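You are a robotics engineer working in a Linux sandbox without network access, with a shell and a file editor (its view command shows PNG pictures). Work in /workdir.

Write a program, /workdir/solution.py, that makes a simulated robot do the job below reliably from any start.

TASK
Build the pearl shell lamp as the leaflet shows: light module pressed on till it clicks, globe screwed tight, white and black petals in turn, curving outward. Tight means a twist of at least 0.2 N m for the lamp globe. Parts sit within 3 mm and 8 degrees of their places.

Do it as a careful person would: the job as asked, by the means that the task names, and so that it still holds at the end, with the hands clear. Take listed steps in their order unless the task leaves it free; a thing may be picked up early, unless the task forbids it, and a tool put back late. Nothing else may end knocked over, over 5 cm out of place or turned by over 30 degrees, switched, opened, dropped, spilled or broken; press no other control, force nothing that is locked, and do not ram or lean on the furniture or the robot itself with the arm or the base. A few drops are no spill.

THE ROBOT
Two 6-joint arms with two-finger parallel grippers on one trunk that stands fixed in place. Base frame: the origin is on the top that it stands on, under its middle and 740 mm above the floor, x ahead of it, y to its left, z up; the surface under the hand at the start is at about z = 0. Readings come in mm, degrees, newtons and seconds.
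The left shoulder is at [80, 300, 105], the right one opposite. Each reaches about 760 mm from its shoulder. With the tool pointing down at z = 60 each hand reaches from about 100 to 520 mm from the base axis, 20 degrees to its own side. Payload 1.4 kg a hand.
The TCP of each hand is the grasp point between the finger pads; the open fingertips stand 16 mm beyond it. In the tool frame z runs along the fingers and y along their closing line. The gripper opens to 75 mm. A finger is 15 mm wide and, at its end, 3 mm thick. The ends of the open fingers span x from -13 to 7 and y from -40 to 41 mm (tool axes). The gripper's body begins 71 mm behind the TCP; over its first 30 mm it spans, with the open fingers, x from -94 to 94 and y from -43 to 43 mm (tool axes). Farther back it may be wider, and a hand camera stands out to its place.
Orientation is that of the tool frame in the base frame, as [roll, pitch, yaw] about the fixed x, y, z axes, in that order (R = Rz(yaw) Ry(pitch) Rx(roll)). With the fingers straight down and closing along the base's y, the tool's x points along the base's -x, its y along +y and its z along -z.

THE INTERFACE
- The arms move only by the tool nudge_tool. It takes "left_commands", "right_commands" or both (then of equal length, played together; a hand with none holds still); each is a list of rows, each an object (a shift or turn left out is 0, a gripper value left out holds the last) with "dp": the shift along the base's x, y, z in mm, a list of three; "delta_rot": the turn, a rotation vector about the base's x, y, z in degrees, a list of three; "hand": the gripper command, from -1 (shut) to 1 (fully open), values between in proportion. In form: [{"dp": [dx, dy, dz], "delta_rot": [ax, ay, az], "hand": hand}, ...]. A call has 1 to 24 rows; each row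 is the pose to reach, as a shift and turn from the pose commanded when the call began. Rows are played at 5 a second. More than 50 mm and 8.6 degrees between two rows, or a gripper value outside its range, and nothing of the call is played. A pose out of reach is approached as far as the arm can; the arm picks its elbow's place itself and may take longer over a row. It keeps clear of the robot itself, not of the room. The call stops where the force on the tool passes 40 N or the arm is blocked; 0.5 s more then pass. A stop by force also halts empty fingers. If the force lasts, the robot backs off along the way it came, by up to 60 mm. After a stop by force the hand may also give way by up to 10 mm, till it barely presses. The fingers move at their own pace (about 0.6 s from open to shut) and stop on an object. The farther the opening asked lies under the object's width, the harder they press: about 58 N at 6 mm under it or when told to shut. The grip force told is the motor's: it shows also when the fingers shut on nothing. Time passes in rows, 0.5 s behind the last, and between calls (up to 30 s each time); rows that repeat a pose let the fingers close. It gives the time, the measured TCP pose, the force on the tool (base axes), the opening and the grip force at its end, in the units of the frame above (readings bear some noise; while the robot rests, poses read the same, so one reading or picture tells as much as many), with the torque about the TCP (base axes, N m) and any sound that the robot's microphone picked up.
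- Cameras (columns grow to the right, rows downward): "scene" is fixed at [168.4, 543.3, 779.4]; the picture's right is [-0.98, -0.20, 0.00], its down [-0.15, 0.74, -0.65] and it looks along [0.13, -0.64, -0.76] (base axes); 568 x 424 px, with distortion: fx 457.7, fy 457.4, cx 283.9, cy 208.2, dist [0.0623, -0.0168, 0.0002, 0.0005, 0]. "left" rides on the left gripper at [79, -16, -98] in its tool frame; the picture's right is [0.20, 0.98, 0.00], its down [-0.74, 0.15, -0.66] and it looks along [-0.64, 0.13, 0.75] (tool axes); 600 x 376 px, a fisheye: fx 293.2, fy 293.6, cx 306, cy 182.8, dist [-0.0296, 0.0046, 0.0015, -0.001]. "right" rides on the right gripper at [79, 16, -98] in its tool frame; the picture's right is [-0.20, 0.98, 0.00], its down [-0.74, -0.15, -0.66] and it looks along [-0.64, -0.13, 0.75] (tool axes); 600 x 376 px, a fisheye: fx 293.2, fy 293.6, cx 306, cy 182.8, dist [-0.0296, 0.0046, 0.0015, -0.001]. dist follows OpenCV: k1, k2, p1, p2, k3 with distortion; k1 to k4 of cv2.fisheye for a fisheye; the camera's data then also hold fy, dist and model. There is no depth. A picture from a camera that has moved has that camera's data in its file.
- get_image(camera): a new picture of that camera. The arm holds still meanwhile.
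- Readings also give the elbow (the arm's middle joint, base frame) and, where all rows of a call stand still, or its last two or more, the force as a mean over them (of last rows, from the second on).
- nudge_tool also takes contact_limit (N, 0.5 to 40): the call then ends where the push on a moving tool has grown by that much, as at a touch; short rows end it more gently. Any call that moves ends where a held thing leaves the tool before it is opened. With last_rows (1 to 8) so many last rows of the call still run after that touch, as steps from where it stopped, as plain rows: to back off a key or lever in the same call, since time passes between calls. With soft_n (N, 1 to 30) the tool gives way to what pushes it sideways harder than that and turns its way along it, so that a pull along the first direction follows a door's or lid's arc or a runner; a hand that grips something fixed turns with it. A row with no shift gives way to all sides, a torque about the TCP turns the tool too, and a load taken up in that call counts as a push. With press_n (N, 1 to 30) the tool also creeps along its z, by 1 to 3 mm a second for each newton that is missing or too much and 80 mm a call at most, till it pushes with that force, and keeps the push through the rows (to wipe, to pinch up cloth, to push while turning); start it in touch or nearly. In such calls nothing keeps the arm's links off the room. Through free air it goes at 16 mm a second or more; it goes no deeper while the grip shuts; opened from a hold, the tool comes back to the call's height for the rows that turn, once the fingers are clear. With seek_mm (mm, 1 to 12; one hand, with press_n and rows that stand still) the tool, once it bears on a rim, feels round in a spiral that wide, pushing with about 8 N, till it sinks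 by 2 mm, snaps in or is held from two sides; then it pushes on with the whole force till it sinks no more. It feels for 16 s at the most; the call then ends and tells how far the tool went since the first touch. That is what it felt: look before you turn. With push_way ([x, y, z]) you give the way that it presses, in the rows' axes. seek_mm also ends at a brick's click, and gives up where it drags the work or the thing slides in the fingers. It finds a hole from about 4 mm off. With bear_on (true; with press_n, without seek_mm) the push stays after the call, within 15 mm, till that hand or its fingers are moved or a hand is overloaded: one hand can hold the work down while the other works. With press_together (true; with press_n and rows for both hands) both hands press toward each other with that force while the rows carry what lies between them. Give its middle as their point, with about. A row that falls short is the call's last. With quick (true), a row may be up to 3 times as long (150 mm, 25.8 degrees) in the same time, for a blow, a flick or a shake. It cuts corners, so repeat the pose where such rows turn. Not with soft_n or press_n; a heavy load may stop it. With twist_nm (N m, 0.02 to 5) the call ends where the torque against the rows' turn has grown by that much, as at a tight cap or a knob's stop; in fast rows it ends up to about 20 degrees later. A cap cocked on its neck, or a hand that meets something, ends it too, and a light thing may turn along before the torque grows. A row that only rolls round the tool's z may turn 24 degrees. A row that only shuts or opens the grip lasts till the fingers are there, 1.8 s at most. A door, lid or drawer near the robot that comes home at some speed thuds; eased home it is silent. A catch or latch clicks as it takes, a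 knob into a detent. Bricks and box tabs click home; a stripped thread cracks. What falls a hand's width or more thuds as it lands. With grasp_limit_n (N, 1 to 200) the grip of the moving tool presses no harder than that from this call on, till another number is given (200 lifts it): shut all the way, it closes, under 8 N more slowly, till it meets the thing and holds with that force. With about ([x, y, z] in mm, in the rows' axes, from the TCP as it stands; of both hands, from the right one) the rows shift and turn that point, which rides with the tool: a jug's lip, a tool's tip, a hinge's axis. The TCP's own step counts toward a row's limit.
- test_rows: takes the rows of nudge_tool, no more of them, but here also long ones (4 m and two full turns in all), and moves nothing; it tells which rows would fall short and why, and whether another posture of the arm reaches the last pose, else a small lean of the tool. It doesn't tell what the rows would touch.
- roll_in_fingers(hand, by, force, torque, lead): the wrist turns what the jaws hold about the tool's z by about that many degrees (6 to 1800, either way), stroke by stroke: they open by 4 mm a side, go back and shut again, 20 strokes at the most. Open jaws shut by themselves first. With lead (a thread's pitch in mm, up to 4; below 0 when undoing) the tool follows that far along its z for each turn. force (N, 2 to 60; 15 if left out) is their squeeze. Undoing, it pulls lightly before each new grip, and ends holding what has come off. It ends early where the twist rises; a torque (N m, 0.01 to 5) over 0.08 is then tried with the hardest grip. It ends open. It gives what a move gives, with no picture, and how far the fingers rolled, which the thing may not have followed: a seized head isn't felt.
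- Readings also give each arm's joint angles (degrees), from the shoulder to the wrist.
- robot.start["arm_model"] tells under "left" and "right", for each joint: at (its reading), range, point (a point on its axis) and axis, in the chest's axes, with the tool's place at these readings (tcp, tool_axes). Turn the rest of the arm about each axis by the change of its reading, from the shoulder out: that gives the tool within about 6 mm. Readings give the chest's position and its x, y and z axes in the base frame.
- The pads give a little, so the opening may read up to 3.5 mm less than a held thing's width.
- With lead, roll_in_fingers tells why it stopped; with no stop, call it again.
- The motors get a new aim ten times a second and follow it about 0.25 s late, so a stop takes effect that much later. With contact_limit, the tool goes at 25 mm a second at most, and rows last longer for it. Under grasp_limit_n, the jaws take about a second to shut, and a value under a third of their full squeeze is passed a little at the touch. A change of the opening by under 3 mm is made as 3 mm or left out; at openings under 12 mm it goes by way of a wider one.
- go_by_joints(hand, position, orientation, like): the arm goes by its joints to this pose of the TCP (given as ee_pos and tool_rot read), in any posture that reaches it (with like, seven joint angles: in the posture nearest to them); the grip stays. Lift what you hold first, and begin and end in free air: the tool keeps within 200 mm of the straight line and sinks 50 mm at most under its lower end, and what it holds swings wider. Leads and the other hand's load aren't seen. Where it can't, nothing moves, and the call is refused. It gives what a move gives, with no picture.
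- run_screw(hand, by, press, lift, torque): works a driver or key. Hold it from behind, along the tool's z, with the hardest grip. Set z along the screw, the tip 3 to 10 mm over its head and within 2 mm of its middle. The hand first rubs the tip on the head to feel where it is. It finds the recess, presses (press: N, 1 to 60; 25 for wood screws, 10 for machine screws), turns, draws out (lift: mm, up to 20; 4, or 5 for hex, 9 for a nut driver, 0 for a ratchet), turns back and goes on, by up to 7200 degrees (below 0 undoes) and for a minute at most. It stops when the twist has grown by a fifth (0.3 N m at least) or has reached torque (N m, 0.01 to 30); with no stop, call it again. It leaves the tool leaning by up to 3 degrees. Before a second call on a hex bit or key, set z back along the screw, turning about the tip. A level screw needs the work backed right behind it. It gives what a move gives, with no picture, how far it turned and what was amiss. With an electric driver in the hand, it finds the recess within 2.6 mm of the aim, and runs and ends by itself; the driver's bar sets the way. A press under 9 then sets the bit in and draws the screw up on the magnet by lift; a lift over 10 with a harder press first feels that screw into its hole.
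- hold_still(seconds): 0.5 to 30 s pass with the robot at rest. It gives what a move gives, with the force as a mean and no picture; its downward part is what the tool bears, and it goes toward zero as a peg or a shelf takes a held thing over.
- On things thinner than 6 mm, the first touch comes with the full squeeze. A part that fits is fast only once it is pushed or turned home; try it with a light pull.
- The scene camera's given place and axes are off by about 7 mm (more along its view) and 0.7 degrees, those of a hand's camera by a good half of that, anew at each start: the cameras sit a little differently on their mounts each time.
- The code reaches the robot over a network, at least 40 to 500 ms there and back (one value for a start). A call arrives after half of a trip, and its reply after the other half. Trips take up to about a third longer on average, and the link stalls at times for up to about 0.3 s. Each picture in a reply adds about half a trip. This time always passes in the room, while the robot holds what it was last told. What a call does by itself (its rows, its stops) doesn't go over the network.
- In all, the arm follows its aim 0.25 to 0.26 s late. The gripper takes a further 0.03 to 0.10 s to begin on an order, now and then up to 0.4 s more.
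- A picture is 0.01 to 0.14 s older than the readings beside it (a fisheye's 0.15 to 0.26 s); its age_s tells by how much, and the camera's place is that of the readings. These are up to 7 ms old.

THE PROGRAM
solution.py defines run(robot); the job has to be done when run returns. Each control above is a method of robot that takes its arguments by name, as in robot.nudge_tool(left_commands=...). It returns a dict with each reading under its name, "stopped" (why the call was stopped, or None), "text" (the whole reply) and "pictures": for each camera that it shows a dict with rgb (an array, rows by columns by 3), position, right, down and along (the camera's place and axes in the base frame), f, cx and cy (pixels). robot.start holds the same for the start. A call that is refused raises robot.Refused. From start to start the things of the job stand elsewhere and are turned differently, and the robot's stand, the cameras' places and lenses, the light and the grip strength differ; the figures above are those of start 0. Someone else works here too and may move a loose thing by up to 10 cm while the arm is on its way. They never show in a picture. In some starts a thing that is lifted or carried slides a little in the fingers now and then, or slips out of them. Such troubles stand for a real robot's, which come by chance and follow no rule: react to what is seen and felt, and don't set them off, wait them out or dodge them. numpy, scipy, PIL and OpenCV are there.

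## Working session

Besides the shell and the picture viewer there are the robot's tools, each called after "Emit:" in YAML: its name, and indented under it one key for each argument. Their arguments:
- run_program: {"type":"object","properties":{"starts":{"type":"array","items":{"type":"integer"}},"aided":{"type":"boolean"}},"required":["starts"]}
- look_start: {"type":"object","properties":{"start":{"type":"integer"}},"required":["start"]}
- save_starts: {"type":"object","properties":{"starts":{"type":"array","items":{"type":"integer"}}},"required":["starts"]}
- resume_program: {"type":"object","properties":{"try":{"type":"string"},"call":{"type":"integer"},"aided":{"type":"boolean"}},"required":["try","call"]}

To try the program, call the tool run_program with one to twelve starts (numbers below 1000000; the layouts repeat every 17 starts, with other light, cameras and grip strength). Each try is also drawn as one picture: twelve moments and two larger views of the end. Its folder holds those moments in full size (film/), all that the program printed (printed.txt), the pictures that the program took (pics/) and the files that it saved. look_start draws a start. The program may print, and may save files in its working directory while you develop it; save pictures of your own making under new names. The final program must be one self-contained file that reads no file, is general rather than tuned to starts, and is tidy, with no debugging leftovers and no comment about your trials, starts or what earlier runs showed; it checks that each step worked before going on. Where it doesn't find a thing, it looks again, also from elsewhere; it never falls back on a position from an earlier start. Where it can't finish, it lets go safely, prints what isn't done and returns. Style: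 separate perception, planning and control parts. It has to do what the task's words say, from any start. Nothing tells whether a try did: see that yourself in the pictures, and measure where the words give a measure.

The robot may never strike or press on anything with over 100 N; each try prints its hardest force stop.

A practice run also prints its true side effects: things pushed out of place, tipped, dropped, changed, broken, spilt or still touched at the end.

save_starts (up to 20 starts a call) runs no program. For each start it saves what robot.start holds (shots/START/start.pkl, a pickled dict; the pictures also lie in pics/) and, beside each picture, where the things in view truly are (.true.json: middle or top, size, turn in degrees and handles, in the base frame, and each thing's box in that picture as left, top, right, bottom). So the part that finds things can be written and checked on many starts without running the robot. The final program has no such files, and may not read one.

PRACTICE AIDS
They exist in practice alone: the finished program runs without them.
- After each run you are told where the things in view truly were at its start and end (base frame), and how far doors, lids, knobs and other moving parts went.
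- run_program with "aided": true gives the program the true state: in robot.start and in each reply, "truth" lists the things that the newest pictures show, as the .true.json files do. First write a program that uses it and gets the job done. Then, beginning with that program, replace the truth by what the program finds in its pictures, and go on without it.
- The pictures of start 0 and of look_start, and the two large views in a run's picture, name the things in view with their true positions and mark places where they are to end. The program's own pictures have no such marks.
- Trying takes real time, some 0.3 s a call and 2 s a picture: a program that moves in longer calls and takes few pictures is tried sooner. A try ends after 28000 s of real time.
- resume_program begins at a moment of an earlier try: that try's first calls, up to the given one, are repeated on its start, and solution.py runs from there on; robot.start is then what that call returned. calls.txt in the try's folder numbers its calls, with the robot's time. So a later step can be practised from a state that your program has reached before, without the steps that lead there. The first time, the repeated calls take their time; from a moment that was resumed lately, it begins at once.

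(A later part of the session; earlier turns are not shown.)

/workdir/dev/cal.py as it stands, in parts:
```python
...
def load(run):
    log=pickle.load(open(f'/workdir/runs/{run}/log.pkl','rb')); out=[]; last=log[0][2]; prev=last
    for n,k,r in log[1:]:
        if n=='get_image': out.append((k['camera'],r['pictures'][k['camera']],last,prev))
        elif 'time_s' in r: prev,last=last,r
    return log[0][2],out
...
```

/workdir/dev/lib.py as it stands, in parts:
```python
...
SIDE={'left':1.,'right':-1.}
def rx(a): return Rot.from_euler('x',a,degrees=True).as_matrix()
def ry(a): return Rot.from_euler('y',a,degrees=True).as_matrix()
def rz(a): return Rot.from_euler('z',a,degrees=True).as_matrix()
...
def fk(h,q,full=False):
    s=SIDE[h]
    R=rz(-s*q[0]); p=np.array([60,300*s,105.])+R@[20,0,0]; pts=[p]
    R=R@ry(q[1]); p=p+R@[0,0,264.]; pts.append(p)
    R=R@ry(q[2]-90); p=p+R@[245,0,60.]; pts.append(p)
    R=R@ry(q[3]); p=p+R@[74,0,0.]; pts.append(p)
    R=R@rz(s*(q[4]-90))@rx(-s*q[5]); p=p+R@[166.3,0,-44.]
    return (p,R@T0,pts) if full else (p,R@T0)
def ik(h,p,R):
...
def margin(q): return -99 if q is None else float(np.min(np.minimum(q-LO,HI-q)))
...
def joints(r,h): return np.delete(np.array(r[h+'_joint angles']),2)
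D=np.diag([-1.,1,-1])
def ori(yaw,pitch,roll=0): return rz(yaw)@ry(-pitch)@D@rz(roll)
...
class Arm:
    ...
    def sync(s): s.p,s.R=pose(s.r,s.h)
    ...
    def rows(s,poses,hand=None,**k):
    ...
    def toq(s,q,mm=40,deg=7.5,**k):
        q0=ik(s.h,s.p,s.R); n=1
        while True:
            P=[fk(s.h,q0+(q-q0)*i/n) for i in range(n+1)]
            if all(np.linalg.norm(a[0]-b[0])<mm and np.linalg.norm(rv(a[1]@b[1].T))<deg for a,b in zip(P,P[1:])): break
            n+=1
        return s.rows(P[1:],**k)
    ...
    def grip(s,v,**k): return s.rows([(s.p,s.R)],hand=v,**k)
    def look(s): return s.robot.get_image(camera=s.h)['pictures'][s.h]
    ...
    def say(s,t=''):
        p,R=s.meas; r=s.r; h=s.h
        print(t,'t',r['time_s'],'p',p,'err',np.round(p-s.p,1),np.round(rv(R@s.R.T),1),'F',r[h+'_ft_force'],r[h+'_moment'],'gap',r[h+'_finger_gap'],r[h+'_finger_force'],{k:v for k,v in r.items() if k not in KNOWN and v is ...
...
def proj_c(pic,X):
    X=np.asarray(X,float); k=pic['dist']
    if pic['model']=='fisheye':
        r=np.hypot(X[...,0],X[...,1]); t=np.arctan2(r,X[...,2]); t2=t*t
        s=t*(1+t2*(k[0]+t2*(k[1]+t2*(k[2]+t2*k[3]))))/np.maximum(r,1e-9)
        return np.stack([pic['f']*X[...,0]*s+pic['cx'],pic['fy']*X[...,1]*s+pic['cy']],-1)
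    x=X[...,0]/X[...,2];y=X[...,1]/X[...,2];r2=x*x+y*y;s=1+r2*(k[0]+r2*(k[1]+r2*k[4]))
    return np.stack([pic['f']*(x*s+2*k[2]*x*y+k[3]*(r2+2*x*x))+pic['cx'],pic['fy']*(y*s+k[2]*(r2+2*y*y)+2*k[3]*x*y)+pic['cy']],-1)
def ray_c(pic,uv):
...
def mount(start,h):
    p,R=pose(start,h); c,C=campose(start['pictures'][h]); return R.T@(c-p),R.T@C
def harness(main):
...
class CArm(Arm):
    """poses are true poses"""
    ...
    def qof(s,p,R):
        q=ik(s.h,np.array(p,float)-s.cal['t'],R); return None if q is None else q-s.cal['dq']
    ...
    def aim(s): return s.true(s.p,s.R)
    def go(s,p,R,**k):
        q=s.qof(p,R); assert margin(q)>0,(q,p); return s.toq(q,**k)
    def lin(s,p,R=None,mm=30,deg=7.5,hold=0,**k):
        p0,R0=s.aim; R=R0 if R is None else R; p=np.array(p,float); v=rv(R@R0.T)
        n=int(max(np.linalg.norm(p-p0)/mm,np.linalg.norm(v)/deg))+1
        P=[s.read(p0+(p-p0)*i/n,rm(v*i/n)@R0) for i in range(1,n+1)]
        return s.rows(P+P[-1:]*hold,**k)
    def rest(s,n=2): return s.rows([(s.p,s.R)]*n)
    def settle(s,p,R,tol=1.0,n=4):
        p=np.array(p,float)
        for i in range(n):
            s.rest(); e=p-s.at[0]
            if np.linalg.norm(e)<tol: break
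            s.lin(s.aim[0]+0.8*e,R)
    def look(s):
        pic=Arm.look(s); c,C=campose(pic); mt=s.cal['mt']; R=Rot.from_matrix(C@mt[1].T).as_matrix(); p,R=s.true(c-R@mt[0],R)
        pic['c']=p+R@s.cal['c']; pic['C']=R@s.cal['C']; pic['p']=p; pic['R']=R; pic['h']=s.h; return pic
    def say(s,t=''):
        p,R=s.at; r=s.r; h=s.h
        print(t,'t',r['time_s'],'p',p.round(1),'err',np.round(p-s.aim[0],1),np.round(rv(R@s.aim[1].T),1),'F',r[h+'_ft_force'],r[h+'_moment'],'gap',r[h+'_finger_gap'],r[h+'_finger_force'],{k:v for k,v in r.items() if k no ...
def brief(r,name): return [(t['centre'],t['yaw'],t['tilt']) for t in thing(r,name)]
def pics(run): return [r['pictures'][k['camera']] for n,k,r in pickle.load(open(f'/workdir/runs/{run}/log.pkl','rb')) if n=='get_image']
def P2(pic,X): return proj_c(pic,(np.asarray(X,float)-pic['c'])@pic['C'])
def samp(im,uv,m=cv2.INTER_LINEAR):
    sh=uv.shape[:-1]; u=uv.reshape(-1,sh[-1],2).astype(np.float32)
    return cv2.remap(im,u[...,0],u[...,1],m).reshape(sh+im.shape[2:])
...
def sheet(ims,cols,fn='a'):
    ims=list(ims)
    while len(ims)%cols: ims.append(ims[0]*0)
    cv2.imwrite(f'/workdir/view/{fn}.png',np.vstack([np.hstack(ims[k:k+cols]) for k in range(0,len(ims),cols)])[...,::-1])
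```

View /workdir/view/a.png

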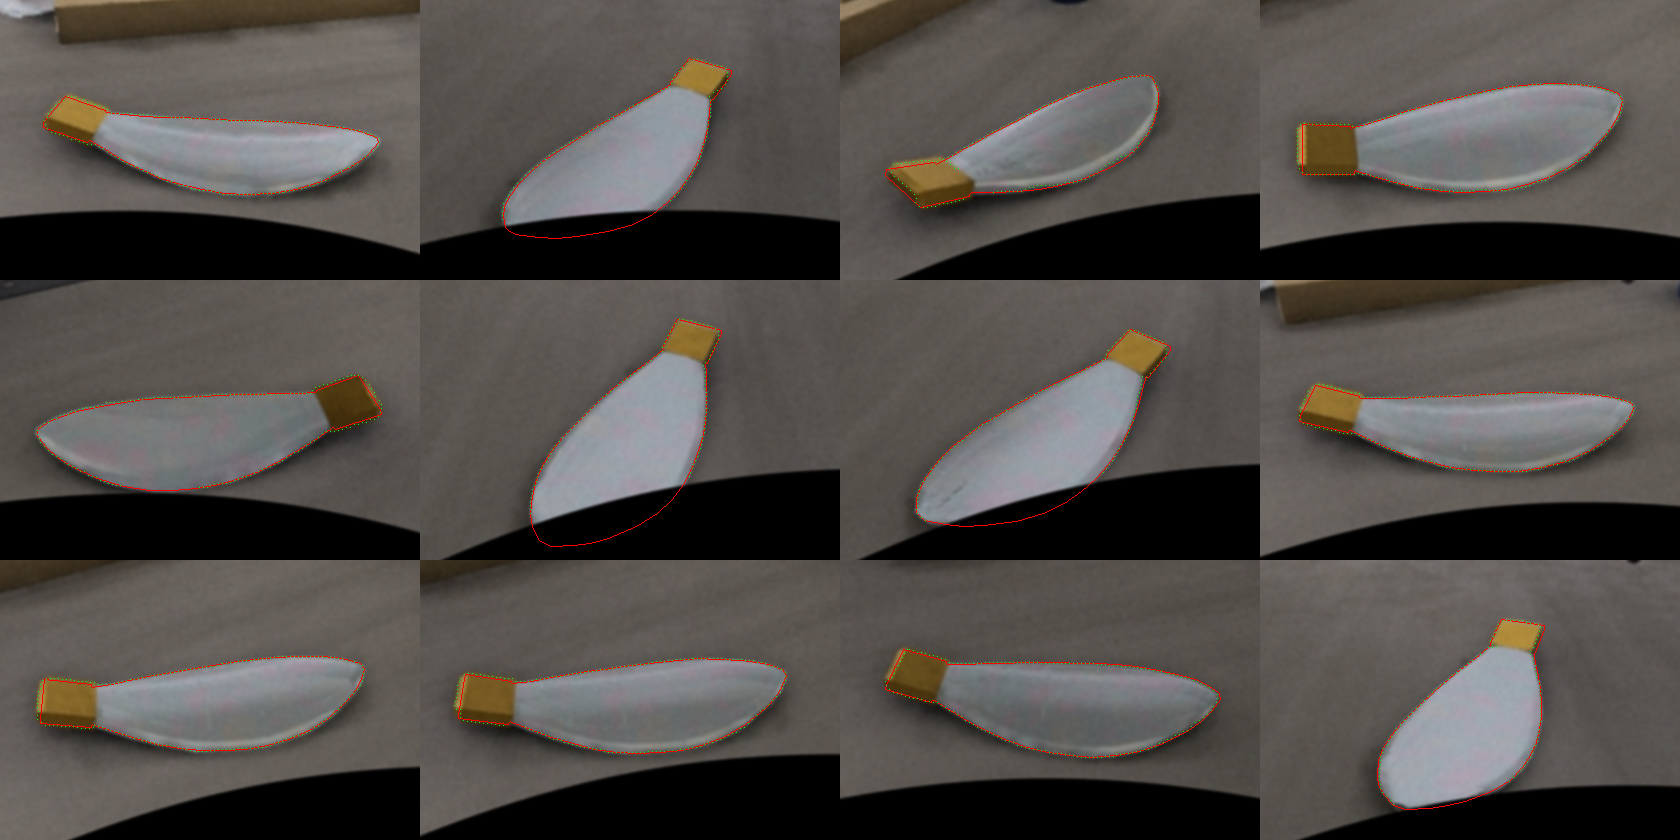

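```bash
cd /workdir
cat > solution.py <<'E'
import sys; sys.path.insert(0,'/workdir/dev')
from lib import *
def main(robot):
    rng=np.random.default_rng(3)
    a=CArm(robot,'left'); b=CArm(robot,'right'); pic=robot.start['pictures']['left']
    a.go([300,170,250],ori(-60,40)); a.rest(); P=a.look(); seen=[]; tries=0; out=[]
    while len(seen)<22 and tries<60000:
        tries+=1
        R=Rot.random(random_state=rng).as_matrix()
        g=P['c']+P['C']@ray_c(pic,np.array([300+rng.uniform(-120,120),rng.uniform(50,110)]))*rng.uniform(290,400)
        p=g-R@[-20,0,-50]; q=b.qof(p,R)
        if margin(q)<3: continue
        d=R.T@(P['c']-g); d/=np.linalg.norm(d)
        if any(d@e>np.cos(np.radians(40-tries/2500)) for e in seen): continue
        q0=ik('right',b.p,b.R); ok=True
        for t in np.linspace(0,1,10):
            pp,RR=fk('right',q0+(q-q0)*t)
            box=pp+np.array([[x,y,z] for x in(-94,94) for y in(-60,60) for z in (-71,-130)]+[[0,40,16],[0,-40,16]])@RR.T
            if box[:,2].min()<45 or box[:,0].max()>570 or box[:,1].max()>-20 or box[:,0].min()<130: ok=False
        if not ok: continue
        seen.append(d); b.toq(q); b.rest(3); P=a.look(); out.append((P,b.at))
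    pickle.dump(out,open('hull.pkl','wb')); print(len(out))
    b.toq(joints(robot.start,'right'))
    for v in (1,.5,0,-.5,-1):
        a.grip(v); a.rest(); a.say(); a.look()
    a.grip(1)
    # turn the base by its socket
    B=np.array([305,54,0.]); a.go(B+[0,0,110],ori(-35,0,-50)); a.settle(B+[0,0,110],ori(-35,0,-50)); a.lin(a.aim[0]-[0,0,47]); a.rest(); a.say('down'); a.look()
    a.grip(-1); a.say('grip'); p=a.aim[0]
    for r in (-40,-30,-10,20,50):
        a.lin(p,ori(-35,0,r),deg=5,hold=1); a.say(r); print(brief(a.r,'base'))
    a.lin(p+[0,0,25],hold=3); a.say('lift'); print(brief(a.r,'base'))
    a.lin(p+[-60,0,25],hold=3); a.say('lift'); print(brief(a.r,'base'))
    a.lin(p+[-60,0,0],hold=3); a.grip(1); a.lin(p+[-60,0,60]); print(brief(a.r,'base'))
run=harness(main)
E
```

```text
(no output)
```

Emit:
run_program:
  starts: [30]
  aided: true

```text
start 30: the program ran to its end; ended at 78 s after 44 calls; force stops 0; side effects: none; picture: runs/011_start30/film.png
truly, at the start (base frame, mm): lamp base middle [305.0, 54.0, 31.0], turned 174.0 degrees; lamp battery middle [284.0, 215.0, 20.0], turned 153.0 degrees; white shell petal middle [224.0, 383.0, 10.0], turned -22.0 degrees; white shell petal middle [424.0, 452.0, 10.0], turned -48.0 degrees; white shell petal middle [402.0, 309.0, 10.0], turned 171.0 degrees; black shell petal middle [461.0, -212.0, 10.0], turned 29.0 degrees; black shell petal middle [319.0, -314.0, 10.0], turned -163.0 degrees; black shell petal middle [317.0, -126.0, 10.0], turned -12.0 degrees; light module middle [199.0, -139.0, 12.0], turned 4.0 degrees; lamp globe middle [127.0, 92.0, 29.0], turned 127.0 degrees; leaflet middle [632.0, 174.0, 133.0], turned -86.0 degrees; polished half shell middle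 [670.0, -350.0, 6.0], turned -90.0 degrees; polished half shell middle [610.0, -500.0, 6.0], turned -20.0 degrees
truly, at the end (base frame, mm): lamp base middle [243.0, 44.0, 31.0], turned 110.0 degrees; lamp battery middle [284.0, 215.0, 20.0], turned 153.0 degrees; white shell petal middle [224.0, 383.0, 10.0], turned -22.0 degrees; white shell petal middle [424.0, 452.0, 10.0], turned -48.0 degrees; white shell petal middle [402.0, 309.0, 10.0], turned 171.0 degrees; black shell petal middle [461.0, -212.0, 10.0], turned 29.0 degrees; black shell petal middle [319.0, -314.0, 10.0], turned -163.0 degrees; black shell petal middle [317.0, -126.0, 10.0], turned -12.0 degrees; light module middle [199.0, -139.0, 12.0], turned 4.0 degrees; lamp globe middle [104.0, 85.0, 29.0], turned -163.0 degrees; polished half shell middle [670.0, -350.0, 6.0], turned -90.0 degrees; polished half shell middle [610.0, -500.0, 6.0], turned -20.0 degrees; leaflet middle [632.0, 174.0, 133.0], turned -86.0 degrees
```

```bash
cd /workdir; cat runs/011*/out.txt | sed 's/  */ /g'
```

```text
2
 t 30.1 p [299.3 172.7 248. ] err [-0.7 2.7 -2. ] [0.4 0.5 0.4] F [1.0, 0.6, 1.2] [0.06, 0.05, 0.05] gap 75.0 0.0 {'left_mean force': [0.73, 0.19, 0.54], 'right_mean force': [-4.5, -0.14, -1.75]}
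 t 33.5 p [299.5 172.7 248. ] err [-0.5 2.7 -2. ] [0.3 0.4 0.4] F [-2.0, 0.1, -1.5] [0.09, 0.04, 0.06] gap 56.1 0.1 {'left_mean force': [-1.81, 0.1, -2.33], 'right_mean force': [-3.83, -0.19, -1.28]}
 t 36.8 p [299.2 171.8 248.3] err [-0.8 1.8 -1.7] [0.3 0.3 0.3] F [1.8, 0.9, 1.3] [0.0, 0.13, 0.04] gap 38.1 0.0 {'left_mean force': [2.06, 0.8, 2.43], 'right_mean force': [-2.9, -0.31, -0.88]}
 t 40.1 p [299.6 172.1 248.2] err [-0.4 2.1 -1.8] [0.3 0.4 0.3] F [-0.8, -0.1, -0.6] [0.05, 0.06, 0.04] gap 18.9 0.0 {'left_mean force': [-1.03, 0.53, -1.24], 'right_mean force': [-2.94, -0.17, -0.91]}
 t 43.5 p [299.6 171.9 248.4] err [-0.4 1.9 -1.6] [0.2 0.3 0.3] F [2.1, -0.8, 1.9] [0.02, 0.08, -0.02] gap 0.0 44.0 {'left_mean force': [1.69, -0.37, 2.23], 'right_mean force': [-2.11, -0.24, -0.32]}
down t 56.1 p [305. 55.4 64.1] err [-0.4 1.6 2.1] [-0.2 0.5 -0.1] F [0.7, -0.2, 1.5] [-0.03, 0.1, -0.03] gap 75.0 0.1 {'left_mean force': [0.37, -0.42, 2.08], 'right_mean force': [-1.23, 0.02, -0.13]}
grip t 58.8 p [305.1 54.4 64. ] err [-0.3 0.6 1.9] [-0.4 0.3 0. ] F [-5.4, 4.6, 0.5] [-0.5, -0.3, 0.05] gap 38.7 57.0 {'left_mean force': [-2.59, 1.81, 1.25], 'right_mean force': [-1.1, -0.06, -0.31]}
-40 t 60.5 p [304. 52.9 63.7] err [-1.4 -0.8 1.7] [0.2 0.7 3.7] F [-5.5, 7.0, 0.6] [-0.55, -0.23, 0.69] gap 38.1 53.3 {}
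[([305.0, 54.0, 31.0], 174.0, 0)]
-30 t 62.2 p [307.2 50.7 63.3] err [ 1.8 -3. 1.2] [-0.2 -0.3 4.4] F [-2.9, 7.4, 1.5] [-0.53, 0.05, 0.81] gap 38.4 54.4 {}
[([310.0, 52.0, 31.0], 167.0, 0)]
-10 t 64.4 p [311.1 47.9 62.2] err [ 5.7 -5.8 0.2] [-1.1 -1.5 5.8] F [3.4, 2.1, 1.9] [-0.42, 0.24, 0.97] gap 39.0 57.3 {}
[([315.0, 48.0, 31.0], 154.0, 0)]
20 t 66.8 p [319.8 35.4 61.1] err [ 14.4 -18.3 -0.9] [-4.3 -3.5 5.2] F [4.3, 0.0, 2.0] [-0.64, 0.18, 0.91] gap 39.6 57.1 {}
[([324.0, 33.0, 31.0], 131.0, 0)]
50 t 69.1 p [316.5 27.1 60.3] err [ 11.1 -26.6 -1.7] [-6.6 -2.2 3.2] F [10.7, -8.2, 5.8] [-0.12, 1.18, 0.64] gap 38.7 56.5 {}
[([320.0, 17.0, 31.0], 115.0, 0)]
lift t 70.9 p [306.7 46.6 79.6] err [ 1.4 -7.2 -7.5] [-1.4 0.8 0.4] F [-5.4, 5.4, -17.0] [-0.04, 0.08, 0.04] gap 38.1 53.5 {'left_mean force': [-4.69, 5.38, -17.31], 'right_mean force': [-0.71, -0.04, -0.17]}
[([306.0, 40.0, 47.0], 111.0, 5)]
lift t 72.8 p [245.9 46.5 78.4] err [ 0.5 -7.2 -8.7] [-1.2 1.1 -0.7] F [5.9, -7.6, -13.1] [-0.03, 0.11, -0.03] gap 38.1 53.4 {'left_mean force': [4.13, -7.2, -13.65], 'right_mean force': [-0.74, -0.22, -0.2]}
[([245.0, 38.0, 45.0], 110.0, 6)]
[([243.0, 44.0, 31.0], 110.0, 0)]
```

```bash
cd /workdir
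cd dev; cat > planhull.py <<'E'
from lib import *
rng=np.random.default_rng(1); st=pickle.load(open('/workdir/shots/0/start.pkl','rb')); pic=st['pictures']['left']; mc,mC=mount(st,'left')
BOX=np.array([[x,y,z] for x in(-94,94) for y in(-50,50) for z in (-71,-130)]+[[0,40,16],[0,-40,16]])
def samples(h,n):
    o=[]
    while len(o)<n:
        q=rng.uniform([0,-40,30,-80,5,-115],[80,60,140,85,175,115]); p,R,J=fk(h,q,True); b=p+BOX@R.T
        if b[:,2].min()>90 and b[:,0].max()<560 and b[:,0].min()>130 and (b[:,1]*SIDE[h]).min()>10 and J[3][2]>120: o.append((q,p,R))
    return o
A=samples('left',2500); Bs=samples('right',2500); G=np.array([p+R@[-20,0,-50] for q,p,R in Bs]); cand=[]
for q,p,R in A:
    c=p+R@mc; X=(G-c)@(R@mC); uv=proj_c(pic,X); d=np.linalg.norm(X,axis=1)
    for i in np.where((d<330)&(np.abs(uv[:,0]-300)<130)&(uv[:,1]>55)&(uv[:,1]<105))[0]: cand.append((q,Bs[i][0],Bs[i][2].T@(c-G[i])/d[i]))
print(len(cand)); sel=[]; Dn=np.array([c[2] for c in cand])
for t in ([0,1,0],[0,-1,0],[1,0,0],[-1,0,0],[0,0,1],[0,1,.4],[0,-1,.4],[1,0,.5],[-1,0,.5],[1,1,0],[1,-1,0],[-1,1,0],[-1,-1,0],[0,1,-.4],[0,-1,-.4],[.4,1,0],[-.4,-1,0],[1,.4,0],[-1,-.4,0],[1,0,-.5],[1,1,1],[-1,-1,1]):
    i=(Dn@t).argmax(); sel.append(cand[i][:2]); print(t,Dn[i].round(2),end=' ')
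pickle.dump(sel,open('hullplan.pkl','wb'))
E
python3 planhull.py; cat > ../solution.py <<'E'
import sys; sys.path.insert(0,'/workdir/dev')
from lib import *
def main(robot):
    a=CArm(robot,'left'); b=CArm(robot,'right'); out=[]
    for qa,qb in pickle.load(open('/workdir/dev/hullplan.pkl','rb')):
        for arm,q in ((a,qa),(b,qb)):
            q0=ik(arm.h,arm.p,arm.R); m=(q0+q)/2; m[0]=min(m[0],20); m[1]=-10; m[2]=85
            arm.toq(m); arm.toq(q)
        b.rest(3); P=a.look(); out.append((P,b.at))
    pickle.dump(out,open('hull.pkl','wb')); print(len(out))
run=harness(main)
E
```

```text
12031
[0, 1, 0] [0.   1.   0.01] [0, -1, 0] [-0.03 -1.    0.06] [1, 0, 0] [ 1.   -0.01 -0.  ] [-1, 0, 0] [-1.    0.01 -0.01] [0, 0, 1] [-0.01 -0.01  1.  ] [0, 1, 0.4] [-0.    0.93  0.37] [0, -1, 0.4] [-0.03 -0.92  0.38] [1, 0, 0.5] [0.9  0.01 0.43] [-1, 0, 0.5] [-0.9  -0.02  0.44] [1, 1, 0] [0.72 0.69 0.01] [1, -1, 0] [ 0.7  -0.72 -0.06] [-1, 1, 0] [-0.71  0.71  0.02] [-1, -1, 0] [-0.71 -0.7   0.04] [0, 1, -0.4] [-0.01  0.93 -0.37] [0, -1, -0.4] [-0.03 -0.94 -0.34] [0.4, 1, 0] [0.38 0.93 0.  ] [-0.4, -1, 0] [-0.38 -0.93  0.03] [1, 0.4, 0] [0.92 0.38 0.04] [-1, -0.4, 0] [-0.94 -0.35 -0.  ] [1, 0, -0.5] [ 0.92 -0.   -0.39] [1, 1, 1] [0.58 0.59 0.57] [-1, -1, 1] [-0.58 -0.57  0.58] 
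```

Emit:
run_program:
  starts: [30]
  aided: true

```text
start 30: the program ran to its end; ended at 318 s after 132 calls; force stops 0; side effects: none; picture: runs/012_start30/film.png
truly, at the start (base frame, mm): lamp base middle [305.0, 54.0, 31.0], turned 174.0 degrees; lamp battery middle [284.0, 215.0, 20.0], turned 153.0 degrees; white shell petal middle [224.0, 383.0, 10.0], turned -22.0 degrees; white shell petal middle [424.0, 452.0, 10.0], turned -48.0 degrees; white shell petal middle [402.0, 309.0, 10.0], turned 171.0 degrees; black shell petal middle [461.0, -212.0, 10.0], turned 29.0 degrees; black shell petal middle [319.0, -314.0, 10.0], turned -163.0 degrees; black shell petal middle [317.0, -126.0, 10.0], turned -12.0 degrees; light module middle [199.0, -139.0, 12.0], turned 4.0 degrees; lamp globe middle [127.0, 92.0, 29.0], turned 127.0 degrees; leaflet middle [632.0, 174.0, 133.0], turned -86.0 degrees; polished half shell middle [670.0, -350.0, 6.0], turned -90.0 degrees; polished half shell middle [610.0, -500.0, 6.0], turned -20.0 degrees
truly, at the end (base frame, mm): lamp base middle [305.0, 54.0, 31.0], turned 174.0 degrees; lamp battery middle [284.0, 215.0, 20.0], turned 153.0 degrees; white shell petal middle [224.0, 383.0, 10.0], turned -22.0 degrees; white shell petal middle [424.0, 452.0, 10.0], turned -48.0 degrees; white shell petal middle [402.0, 309.0, 10.0], turned 171.0 degrees; black shell petal middle [461.0, -212.0, 10.0], turned 29.0 degrees; black shell petal middle [319.0, -314.0, 10.0], turned -163.0 degrees; black shell petal middle [317.0, -126.0, 10.0], turned -12.0 degrees; light module middle [199.0, -139.0, 12.0], turned 4.0 degrees; lamp globe middle [127.0, 92.0, 29.0], turned 127.0 degrees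; leaflet middle [632.0, 174.0, 133.0], turned -86.0 degrees
```

```bash
cd /workdir/dev; cat ../runs/012*/out.txt | cut -c1-150 | sort | uniq -c | head; cat > hull.py <<'E'
from lib import *
V=pickle.load(open('/workdir/runs/012_start30/hull.pkl','rb')); ims=[]
for k,ax,(ia,ib) in ((0,1,(0,2)),(1,1,(0,2)),(2,0,(1,2)),(3,0,(1,2)),(4,2,(0,1)),(5,1,(0,2))):
    P,(p,R)=V[k]; g=np.arange(-150,150,.6); X=np.zeros((len(g),len(g),3)); X[...,ia]=g[None]; X[...,ib]=g[:,None]-(100 if ib==2 else 0)
    c=R.T@(P['c']-p); X[...,ax]=np.sign(c[ax])*38 if ax==1 else (0 if ax==0 else -70)
    im=(255*(samp(P['rgb'],P2(P,p+X@R.T),cv2.INTER_CUBIC)/255.)**.6).astype(np.uint8)
    for v in range(-150,151,25):
        i=int((v+150)/.6); col=(255,0,0) if v==0 else (0,160,255)
        im[::4,min(i,499)]=col; im[min(i,499),::4]=(255,0,0) if v==(100 if ib==2 else 0) else (0,160,255)
    cv2.putText(im,str(c.round()),(5,15),0,.5,(255,255,0)); ims.append(im)
sheet(ims,3)
E
python3 hull.py
```

```text
      1 22
```

View /workdir/view/a.png

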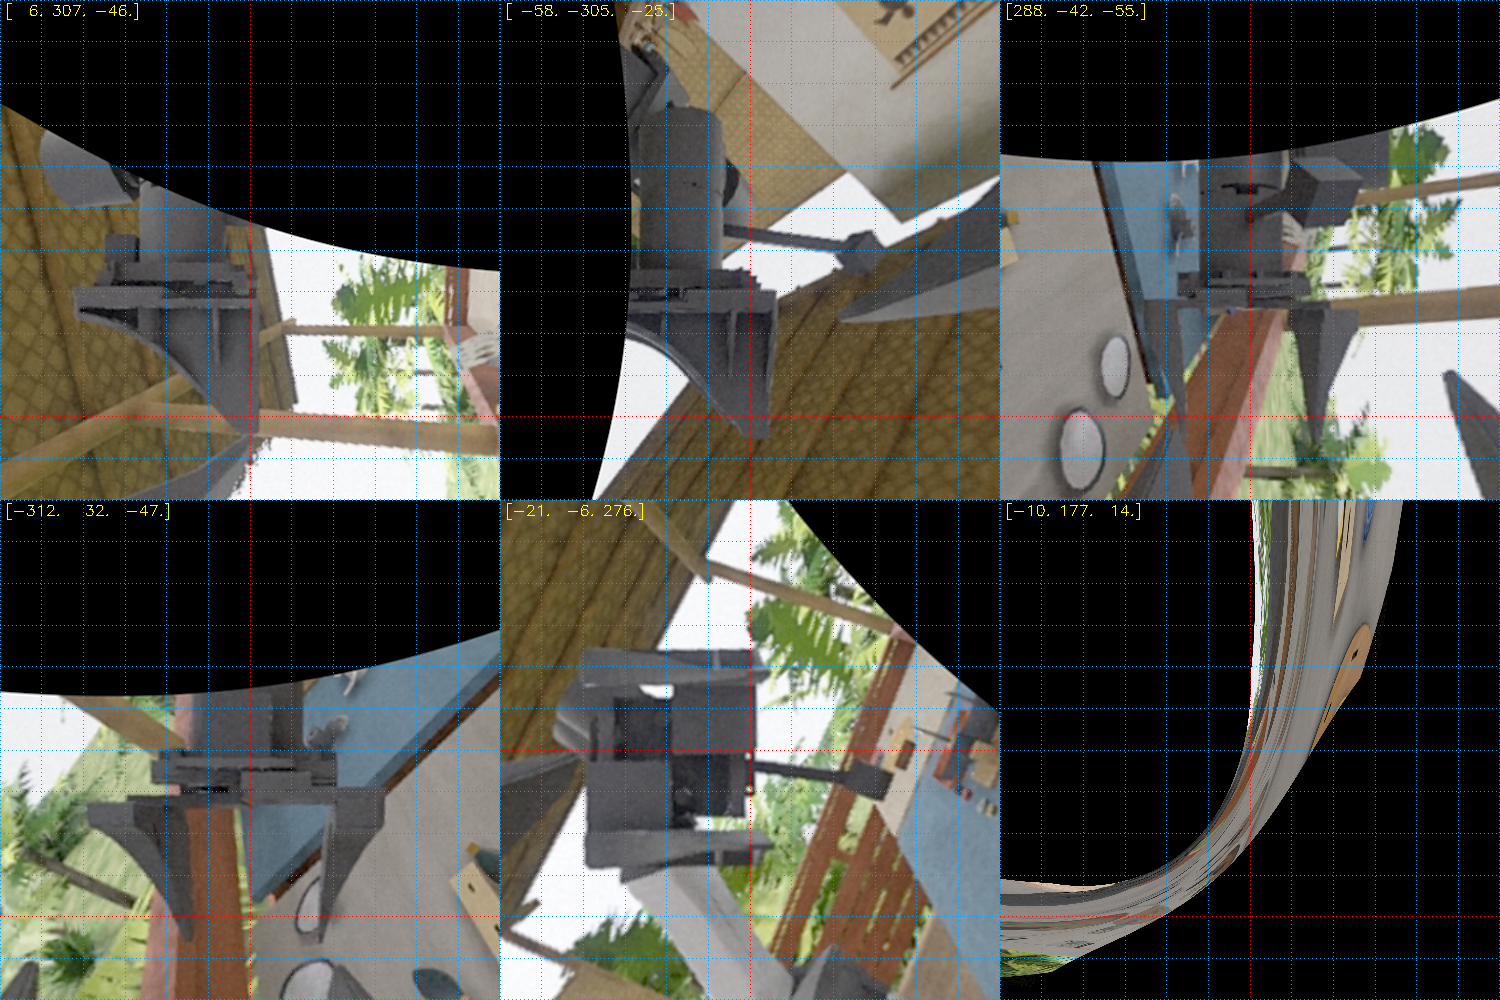

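```bash
cd /workdir
cd dev; cat > feas.py <<'E'
from lib import *
def petalR(az): # y outward
    e=np.array([np.cos(np.radians(az)),np.sin(np.radians(az)),0]); return np.array([np.cross(e,[0,0,1]),e,[0,0,1]]).T
def face(psi,flip,z=72,y=12.8,sl=24):
    R=rx(-sl)@ry(psi)@D@rz(180*flip); return np.array([0,y,z]),R
def edge(phi,flip): return np.array([0,8.6,62]),rx(-phi)@D@rz(90+180*flip)
B=[(367,-104),(391,34),(170,-78),(376,-18),(219,35),(395,28),(417,17),(160,23),(390,248),(379,136),(328,-203),(190,104),(305,54),(377,-178),(192,44),(250,0),(300,0),(250,150)]
def ok(h,b,az,g):
    Rp=petalR(az); o=np.r_[b,26]+60*Rp[:,1]; p=o+Rp@g[0]; R=Rp@g[1]
    return min(margin(ik(h,p,R)),margin(ik(h,p+[0,0,25],R)))>3
for name,G,A in (('face',face,sorted(range(-80,81,10),key=abs)),('edge',edge,sorted(range(-50,71,10),key=abs))):
    print(name,' '.join('%9d'%a for a in range(-180,180,30)))
    for b in B:
        row=[]
        for az in range(-180,180,30):
            s=''
            for h in SIDE:
                v=next((a for a in A if ok(h,b,az,G(a,0)) or ok(h,b,az,G(a,1))),None); s+=' '+h[0]+('%3d'%v if v is not None else '  .')
            row.append(s)
        print('%3d %4d'%b,'|'.join(r.replace(' ','') .ljust(8) for r in row))
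E
python3 feas.py
```

```text
face      -180      -150      -120       -90       -60       -30         0        30        60        90       120       150
367 -104 l10r0   |l20r0   |l50r0   |l80r0   |l.r10   |l.r30   |l-60r50 |l-30r.  |l-10r-60|l0r-30  |l0r-10  |l0r0    
391   34 l0r0    |l10r0   |l20r0   |l50r0   |l.r10   |l.r30   |l-50r60 |l-30r.  |l-10r.  |l0r-60  |l0r-30  |l0r-10  
170  -78 l0r0    |l20r0   |l50r0   |l.r0    |l.r0    |l-40r0  |l-20r20 |l-10r40 |l0r.    |l0r.    |l0r-20  |l0r-10  
376  -18 l0r0    |l10r0   |l30r0   |l60r0   |l.r10   |l.r30   |l-60r40 |l-30r.  |l-10r.  |l0r-50  |l0r-20  |l0r-10  
219   35 l0r0    |l10r0   |l20r0   |l50r0   |l.r0    |l-50r10 |l-30r30 |l-10r50 |l0r.    |l0r-70  |l0r-30  |l0r-10  
395   28 l0r0    |l10r0   |l20r0   |l50r0   |l.r10   |l.r30   |l-50r60 |l-30r.  |l-10r.  |l0r-60  |l0r-30  |l0r-10  
417   17 l0r0    |l10r0   |l30r0   |l50r0   |l.r20   |l.r40   |l-50r60 |l-40r.  |l-20r.  |l0r-60  |l0r-30  |l0r-10  
160   23 l0r0    |l10r0   |l20r0   |l.r0    |l.r0    |l-30r0  |l-20r20 |l0r30   |l0r.    |l0r.    |l0r-30  |l0r-20  
390  248 l0r-40  |l0r-20  |l0r0    |l10r20  |l30r40  |l.r60   |l.r80   |l-40r.  |l-20r.  |l0r.    |l0r-80  |l0r-50  
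379  136 l0r-10  |l0r0    |l10r0   |l30r0   |l50r20  |l.r40   |l-60r60 |l-30r.  |l-10r.  |l0r-80  |l0r-50  |l0r-30  
328 -203 l20r0   |l40r0   |l70r0   |l.r0    |l.r10   |l.r20   |l-60r.  |l-40r.  |l-20r-30|l0r-20  |l0r0    |l0r0    
190  104 l0r-10  |l0r0    |l20r0   |l40r0   |l.r0    |l.r10   |l-20r30 |l-10r40 |l0r.    |l0r.    |l0r-50  |l0r-20  
305   54 l0r0    |l0r0    |l20r0   |l30r0   |l.r0    |l.r20   |l-30r40 |l-20r80 |l0r.    |l0r-60  |l0r-30  |l0r-20  
377 -178 l20r0   |l40r0   |l60r0   |l.r0    |l.r10   |l.r30   |l-70r.  |l-40r.  |l-30r-40|l0r-20  |l0r0    |l0r0    
192   44 l0r0    |l10r0   |l20r0   |l60r0   |l.r0    |l-40r10 |l-20r20 |l0r40   |l0r.    |l0r.    |l0r-40  |l0r-20  
250    0 l0r0    |l10r0   |l30r0   |l50r0   |l.r0    |l-60r10 |l-30r30 |l-10r60 |l0r.    |l0r-50  |l0r-30  |l0r-10  
300    0 l0r0    |l10r0   |l30r0   |l40r0   |l.r0    |l.r20   |l-40r40 |l-20r.  |l0r.    |l0r-40  |l0r-30  |l0r-10  
250  150 l0r-10  |l0r0    |l10r0   |l20r0   |l.r0    |l.r20   |l-30r40 |l-10r70 |l0r.    |l0r.    |l0r-50  |l0r-30  
edge      -180      -150      -120       -90       -60       -30         0        30        60        90       120       150
367 -104 l10r0   |l.r0    |l-30r0  |l-40r0  |l-40r0  |l-40r0  |l-40r-10|l.r-10  |l30r-10 |l20r-10 |l10r0   |l10r0   
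391   34 l0r10   |l0r10   |l0r10   |l-20r10 |l-20r.  |l-20r-20|l-20r-30|l-10r-30|l0r-30  |l0r-30  |l0r-20  |l0r.    
170  -78 l0r0    |l0r0    |l-10r0  |l-20r0  |l-20r0  |l-10r0  |l0r0    |l0r0    |l0r0    |l0r0    |l0r0    |l0r0    
376  -18 l10r0   |l10r0   |l-10r0  |l-20r0  |l-30r0  |l-30r-10|l-20r-20|l-10r-20|l10r-20 |l10r-20 |l0r0    |l0r0    
219   35 l0r0    |l0r0    |l0r0    |l0r0    |l0r0    |l0r0    |l0r-10  |l0r-10  |l0r-10  |l0r-10  |l0r-10  |l0r0    
395   28 l0r10   |l0r10   |l-10r10 |l-20r10 |l-20r.  |l-20r-20|l-20r-30|l-10r-30|l0r-30  |l0r-30  |l0r-20  |l0r.    
417   17 l10r10  |l0r10   |l-20r10 |l-30r10 |l-30r.  |l-30r-20|l-30r-30|l-10r-30|l.r-30  |l10r-30 |l10r-30 |l10r20  
160   23 l0r0    |l0r0    |l0r0    |l0r0    |l0r0    |l0r0    |l0r0    |l0r0    |l0r-10  |l0r-10  |l0r0    |l0r0    
390  248 l0r.    |l0r40   |l0r40   |l0r40   |l0r.    |l-10r.  |l-10r.  |l0r.    |l0r.    |l0r.    |l0r.    |l0r.    
379  136 l0r20   |l0r20   |l0r20   |l0r20   |l-10r50 |l-10r.  |l-10r-50|l-10r-50|l0r-50  |l0r-50  |l0r-40  |l0r.    
328 -203 l40r0   |l.r0    |l.r0    |l-50r0  |l-50r0  |l-50r0  |l.r0    |l.r0    |l30r0   |l30r0   |l20r0   |l30r0   
190  104 l0r0    |l0r0    |l0r0    |l0r0    |l0r0    |l0r0    |l0r-10  |l0r-20  |l0r-20  |l0r-20  |l0r-20  |l0r-10  
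305   54 l0r0    |l0r0    |l0r0    |l-10r0  |l-10r0  |l-10r-10|l-10r-20|l0r-20  |l0r-20  |l0r-20  |l0r-20  |l0r0    
377 -178 l30r0   |l.r0    |l.r0    |l.r0    |l-50r0  |l-50r0  |l.r-10  |l.r-10  |l50r-10 |l30r0   |l20r0   |l30r0   
192   44 l0r0    |l0r0    |l0r0    |l0r0    |l0r0    |l0r0    |l0r0    |l0r-10  |l0r-10  |l0r-10  |l0r-10  |l0r0    
250    0 l0r0    |l0r0    |l0r0    |l-10r0  |l-10r0  |l-10r0  |l0r0    |l0r-10  |l0r-10  |l0r-10  |l0r0    |l0r0    
300    0 l0r0    |l0r0    |l0r0    |l-10r0  |l-10r0  |l-10r0  |l-10r-10|l0r-10  |l0r-10  |l0r-10  |l0r0    |l0r0    
250  150 l0r20   |l0r10   |l0r10   |l0r10   |l0r10   |l0r.    |l0r-20  |l0r-30  |l0r-30  |l0r-30  |l0r-40  |l0r-40  
```

```bash
cd /workdir
cat > solution.py <<'E'
import sys; sys.path.insert(0,'/workdir/dev')
from lib import *
def main(robot):
    a=CArm(robot,'left'); b=CArm(robot,'right'); B=np.array([305,54,0.]); Z=np.array([0,0,1.])
    def T(n): print('     ',n,brief(a.r,n))
    b.go([330,-110,110],ori(80,25))
    c=np.array([284,215,0.]); R=ori(-20,0)
    a.go(c+90*Z,R,hand=0.3); a.settle(c+70*Z,R); a.lin(a.aim[0]-32*Z); a.rest(); a.say('at batt'); a.look()
    a.grip(-1,grasp_limit_n=25); a.say('grip'); T('battery'); a.look()
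    a.lin(a.aim[0]+85*Z); R=ori(-45,0); a.go(B+120*Z,R); a.settle(B+107*Z,R); a.say('above'); T('battery'); a.look(); b.look()
    a.lin(a.aim[0]+[2.5,0,0]); a.say('off')
    a.rows([(a.p,a.R)]*3,press_n=10,seek_mm=5); a.say('seek'); print(a.r['text'][-500:]); T('battery'); a.look(); b.look(); a.sync()
    a.grip(0.2); a.say('open'); T('battery'); a.lin(a.aim[0]+40*Z); T('battery'); a.look()
    a.go([330,230,130],ori(-80,10))
    a,b=b,a
    c=np.array([199,-139,0.]); R=ori(50,0)
    a.go(c+90*Z,R,hand=0.5); a.settle(c+50*Z,R); a.lin(a.aim[0]-30*Z); a.rest(); a.say('at mod'); a.look()
    a.grip(-1,grasp_limit_n=200); a.say('grip'); T('module'); a.look()
    a.lin(a.aim[0]+110*Z); R=ori(55,0,60); a.go(B+120*Z,R); a.settle(B+112*Z,R); a.say('above'); T('module'); a.look(); b.look()
    for n in (6,10,15,20,25,30):
        a.rows([(a.p,a.R)]*6,press_n=n); a.say(n); T('module'); a.sync()
        if 'click' in a.r['text']: break
    a.look(); b.look()
    a.grip(0.5); a.lin(a.aim[0]+25*Z); T('module'); T('battery'); a.look(); b.look()
run=harness(main)
E
```

```text
(no output)
```

Emit:
run_program:
  starts: [30]
  aided: true

```text
start 30: the program ran to its end; ended at 81 s after 49 calls; force stops 0; side effects: lamp led is still touched; picture: runs/013_start30/film.png
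truly, at the start (base frame, mm): lamp base middle [305.0, 54.0, 31.0], turned 174.0 degrees; lamp battery middle [284.0, 215.0, 20.0], turned 153.0 degrees; white shell petal middle [224.0, 383.0, 10.0], turned -22.0 degrees; white shell petal middle [424.0, 452.0, 10.0], turned -48.0 degrees; white shell petal middle [402.0, 309.0, 10.0], turned 171.0 degrees; black shell petal middle [461.0, -212.0, 10.0], turned 29.0 degrees; black shell petal middle [319.0, -314.0, 10.0], turned -163.0 degrees; black shell petal middle [317.0, -126.0, 10.0], turned -12.0 degrees; light module middle [199.0, -139.0, 12.0], turned 4.0 degrees; lamp globe middle [127.0, 92.0, 29.0], turned 127.0 degrees; leaflet middle [632.0, 174.0, 133.0], turned -86.0 degrees; polished half shell middle [670.0, -350.0, 6.0], turned -90.0 degrees; polished half shell middle [610.0, -500.0, 6.0], turned -20.0 degrees
truly, at the end (base frame, mm): lamp base middle [305.0, 54.0, 31.0], turned 174.0 degrees; lamp battery middle [299.0, 59.0, 75.0], turned 126.0 degrees; white shell petal middle [224.0, 383.0, 10.0], turned -22.0 degrees; white shell petal middle [424.0, 452.0, 10.0], turned -48.0 degrees; white shell petal middle [402.0, 309.0, 10.0], turned 171.0 degrees; black shell petal middle [461.0, -212.0, 10.0], turned 29.0 degrees; black shell petal middle [319.0, -314.0, 10.0], turned -163.0 degrees; black shell petal middle [317.0, -126.0, 10.0], turned -12.0 degrees; light module middle [199.0, -138.0, 121.0], turned 4.0 degrees; lamp globe middle [127.0, 92.0, 29.0], turned 127.0 degrees; leaflet middle [632.0, 174.0, 133.0], turned -86.0 degrees
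Traceback (most recent call last):
  File "/workdir/dev/lib.py", line 134, in run
    try: main(robot)
         ~~~~^^^^^^^
  File "solution.py", line 19, in main
    a.lin(a.aim[0]+110*Z); R=ori(55,0,60); a.go(B+120*Z,R); a.settle(B+112*Z,R); a.say('above'); T('module'); a.look(); b.look()
                                           ~~~~^^^^^^^^^^^
  File "/workdir/dev/lib.py", line 155, in go
    q=s.qof(p,R); assert margin(q)>0,(q,p); return s.toq(q,**k)
                         ^^^^^^^^^^^
AssertionError: (array([51.58, 46.66, 39.19, 92.65, 90.49, 49.93]), array([305.,  54., 120.]))
```

```bash
cd /workdir; cat > dev/o.sh <<'E'
#!/bin/bash
cat $(ls -d /workdir/runs/* | tail -1)/out.txt | sed -E "s/  */ /g; s/'(left|right)_mean force': \[[^]]*\],? ?//g; s/\{\}//"
E
chmod +x dev/o.sh; dev/o.sh
```

```text
at batt t 17.9 p [282.7 215.9 40.6] err [-0.5 0.3 2.8] [ 0.2 -0. 0.1] F [0.0, 0.1, 1.7] [0.05, 0.0, 0.02] gap 48.9 0.1 
grip t 20.9 p [282.2 215.5 40.2] err [-1. -0.2 2.4] [ 0.3 0.1 -0.1] F [4.6, -1.0, 4.1] [0.0, 0.03, 0.02] gap 27.0 22.4 
 battery [([284.0, 214.0, 20.0], 153.0, 0)]
above t 33.8 p [304.7 53.6 106.6] err [-1.5 -0.8 0.9] [0.1 0.1 0.3] F [0.2, 0.4, 1.1] [0.01, 0.06, 0.04] gap 27.0 21.6 
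 battery [([306.0, 50.0, 85.0], 128.0, 0)]
off t 36.2 p [307.7 52.6 106.4] err [-1.1 -1.8 0.7] [-0. 0.1 0.4] F [-5.8, 3.9, -2.2] [0.03, 0.03, 0.09] gap 27.0 21.1 
seek t 54.0 p [309.2 56.1 102.7] err [ 0.5 1.7 -3. ] [0.6 3.1 0.9] F [-1.5, -2.8, 9.3] [0.06, -0.08, 0.03] gap 27.0 21.3 {'left hand out of reach, approached as far as the arm can': "row 3 (row 3: the arm would meet the robot's body; short by 0.0 mm and 0.0 degrees)", 'the left tool went since the first touch': [1.5, 1.4, -0.2]}
: [-175.6, 24.8, -92.6]
right_ft_force: [0.7, -0.1, 0.4]
right_mean force: [0.8, 0.43, 0.12]
right_moment: [-0.02, 0.04, -0.03]
right_finger_gap: 75.0
right_finger_force: 0.2
right_joint angles: [32.6, 2.6, 0.0, 105.0, 53.8, 72.7, -51.0]
right_elbow: [86.8, -283.0, 369.0]
left joints allow a turn about the tool's z of: [10.0, -120.0]
the left tool went since the first touch: [1.5, 1.4, -0.2]
chest position: [0.1, -0.1, 105.3]
chest axes: [[1.0, 0.0, 0.0001], [0.0, 1.0, 0.0], [-0.0001, 0.0, 1.0]]
 battery [([308.0, 51.0, 82.0], 127.0, 2)]
open t 56.6 p [321.3 52.4 99.7] err [12. -3.7 -3. ] [-0.8 -2.9 -0.7] F [-0.3, -0.3, 1.9] [-0.04, 0.07, 0.04] gap 45.0 0.1 
 battery [([299.0, 59.0, 75.0], 126.0, 44)]
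 battery [([299.0, 59.0, 75.0], 126.0, 44)]
at mod t 75.8 p [ 198.6 -139.1 18.9] err [-0.9 -0.2 0.2] [0.1 0.4 0.1] F [1.0, -1.0, 2.3] [0.0, 0.07, 0.01] gap 56.1 0.0 
grip t 78.3 p [ 198.1 -139.1 18.4] err [-1.4 -0.3 -0.3] [-0.1 0.3 0.3] F [3.4, 2.6, 1.3] [0.04, 0.09, 0.03] gap 35.1 57.2 
 module [([199.0, -139.0, 12.0], 4.0, 0)]
Traceback (most recent call last):
 File "/workdir/dev/lib.py", line 134, in run
 try: main(robot)
 ~~~~^^^^^^^
 File "solution.py", line 19, in main
 a.lin(a.aim[0]+110*Z); R=ori(55,0,60); a.go(B+120*Z,R); a.settle(B+112*Z,R); a.say('above'); T('module'); a.look(); b.look()
 ~~~~^^^^^^^^^^^
 File "/workdir/dev/lib.py", line 155, in go
 q=s.qof(p,R); assert margin(q)>0,(q,p); return s.toq(q,**k)
 ^^^^^^^^^^^
AssertionError: (array([51.58, 46.66, 39.19, 92.65, 90.49, 49.93]), array([305., 54., 120.]))
```

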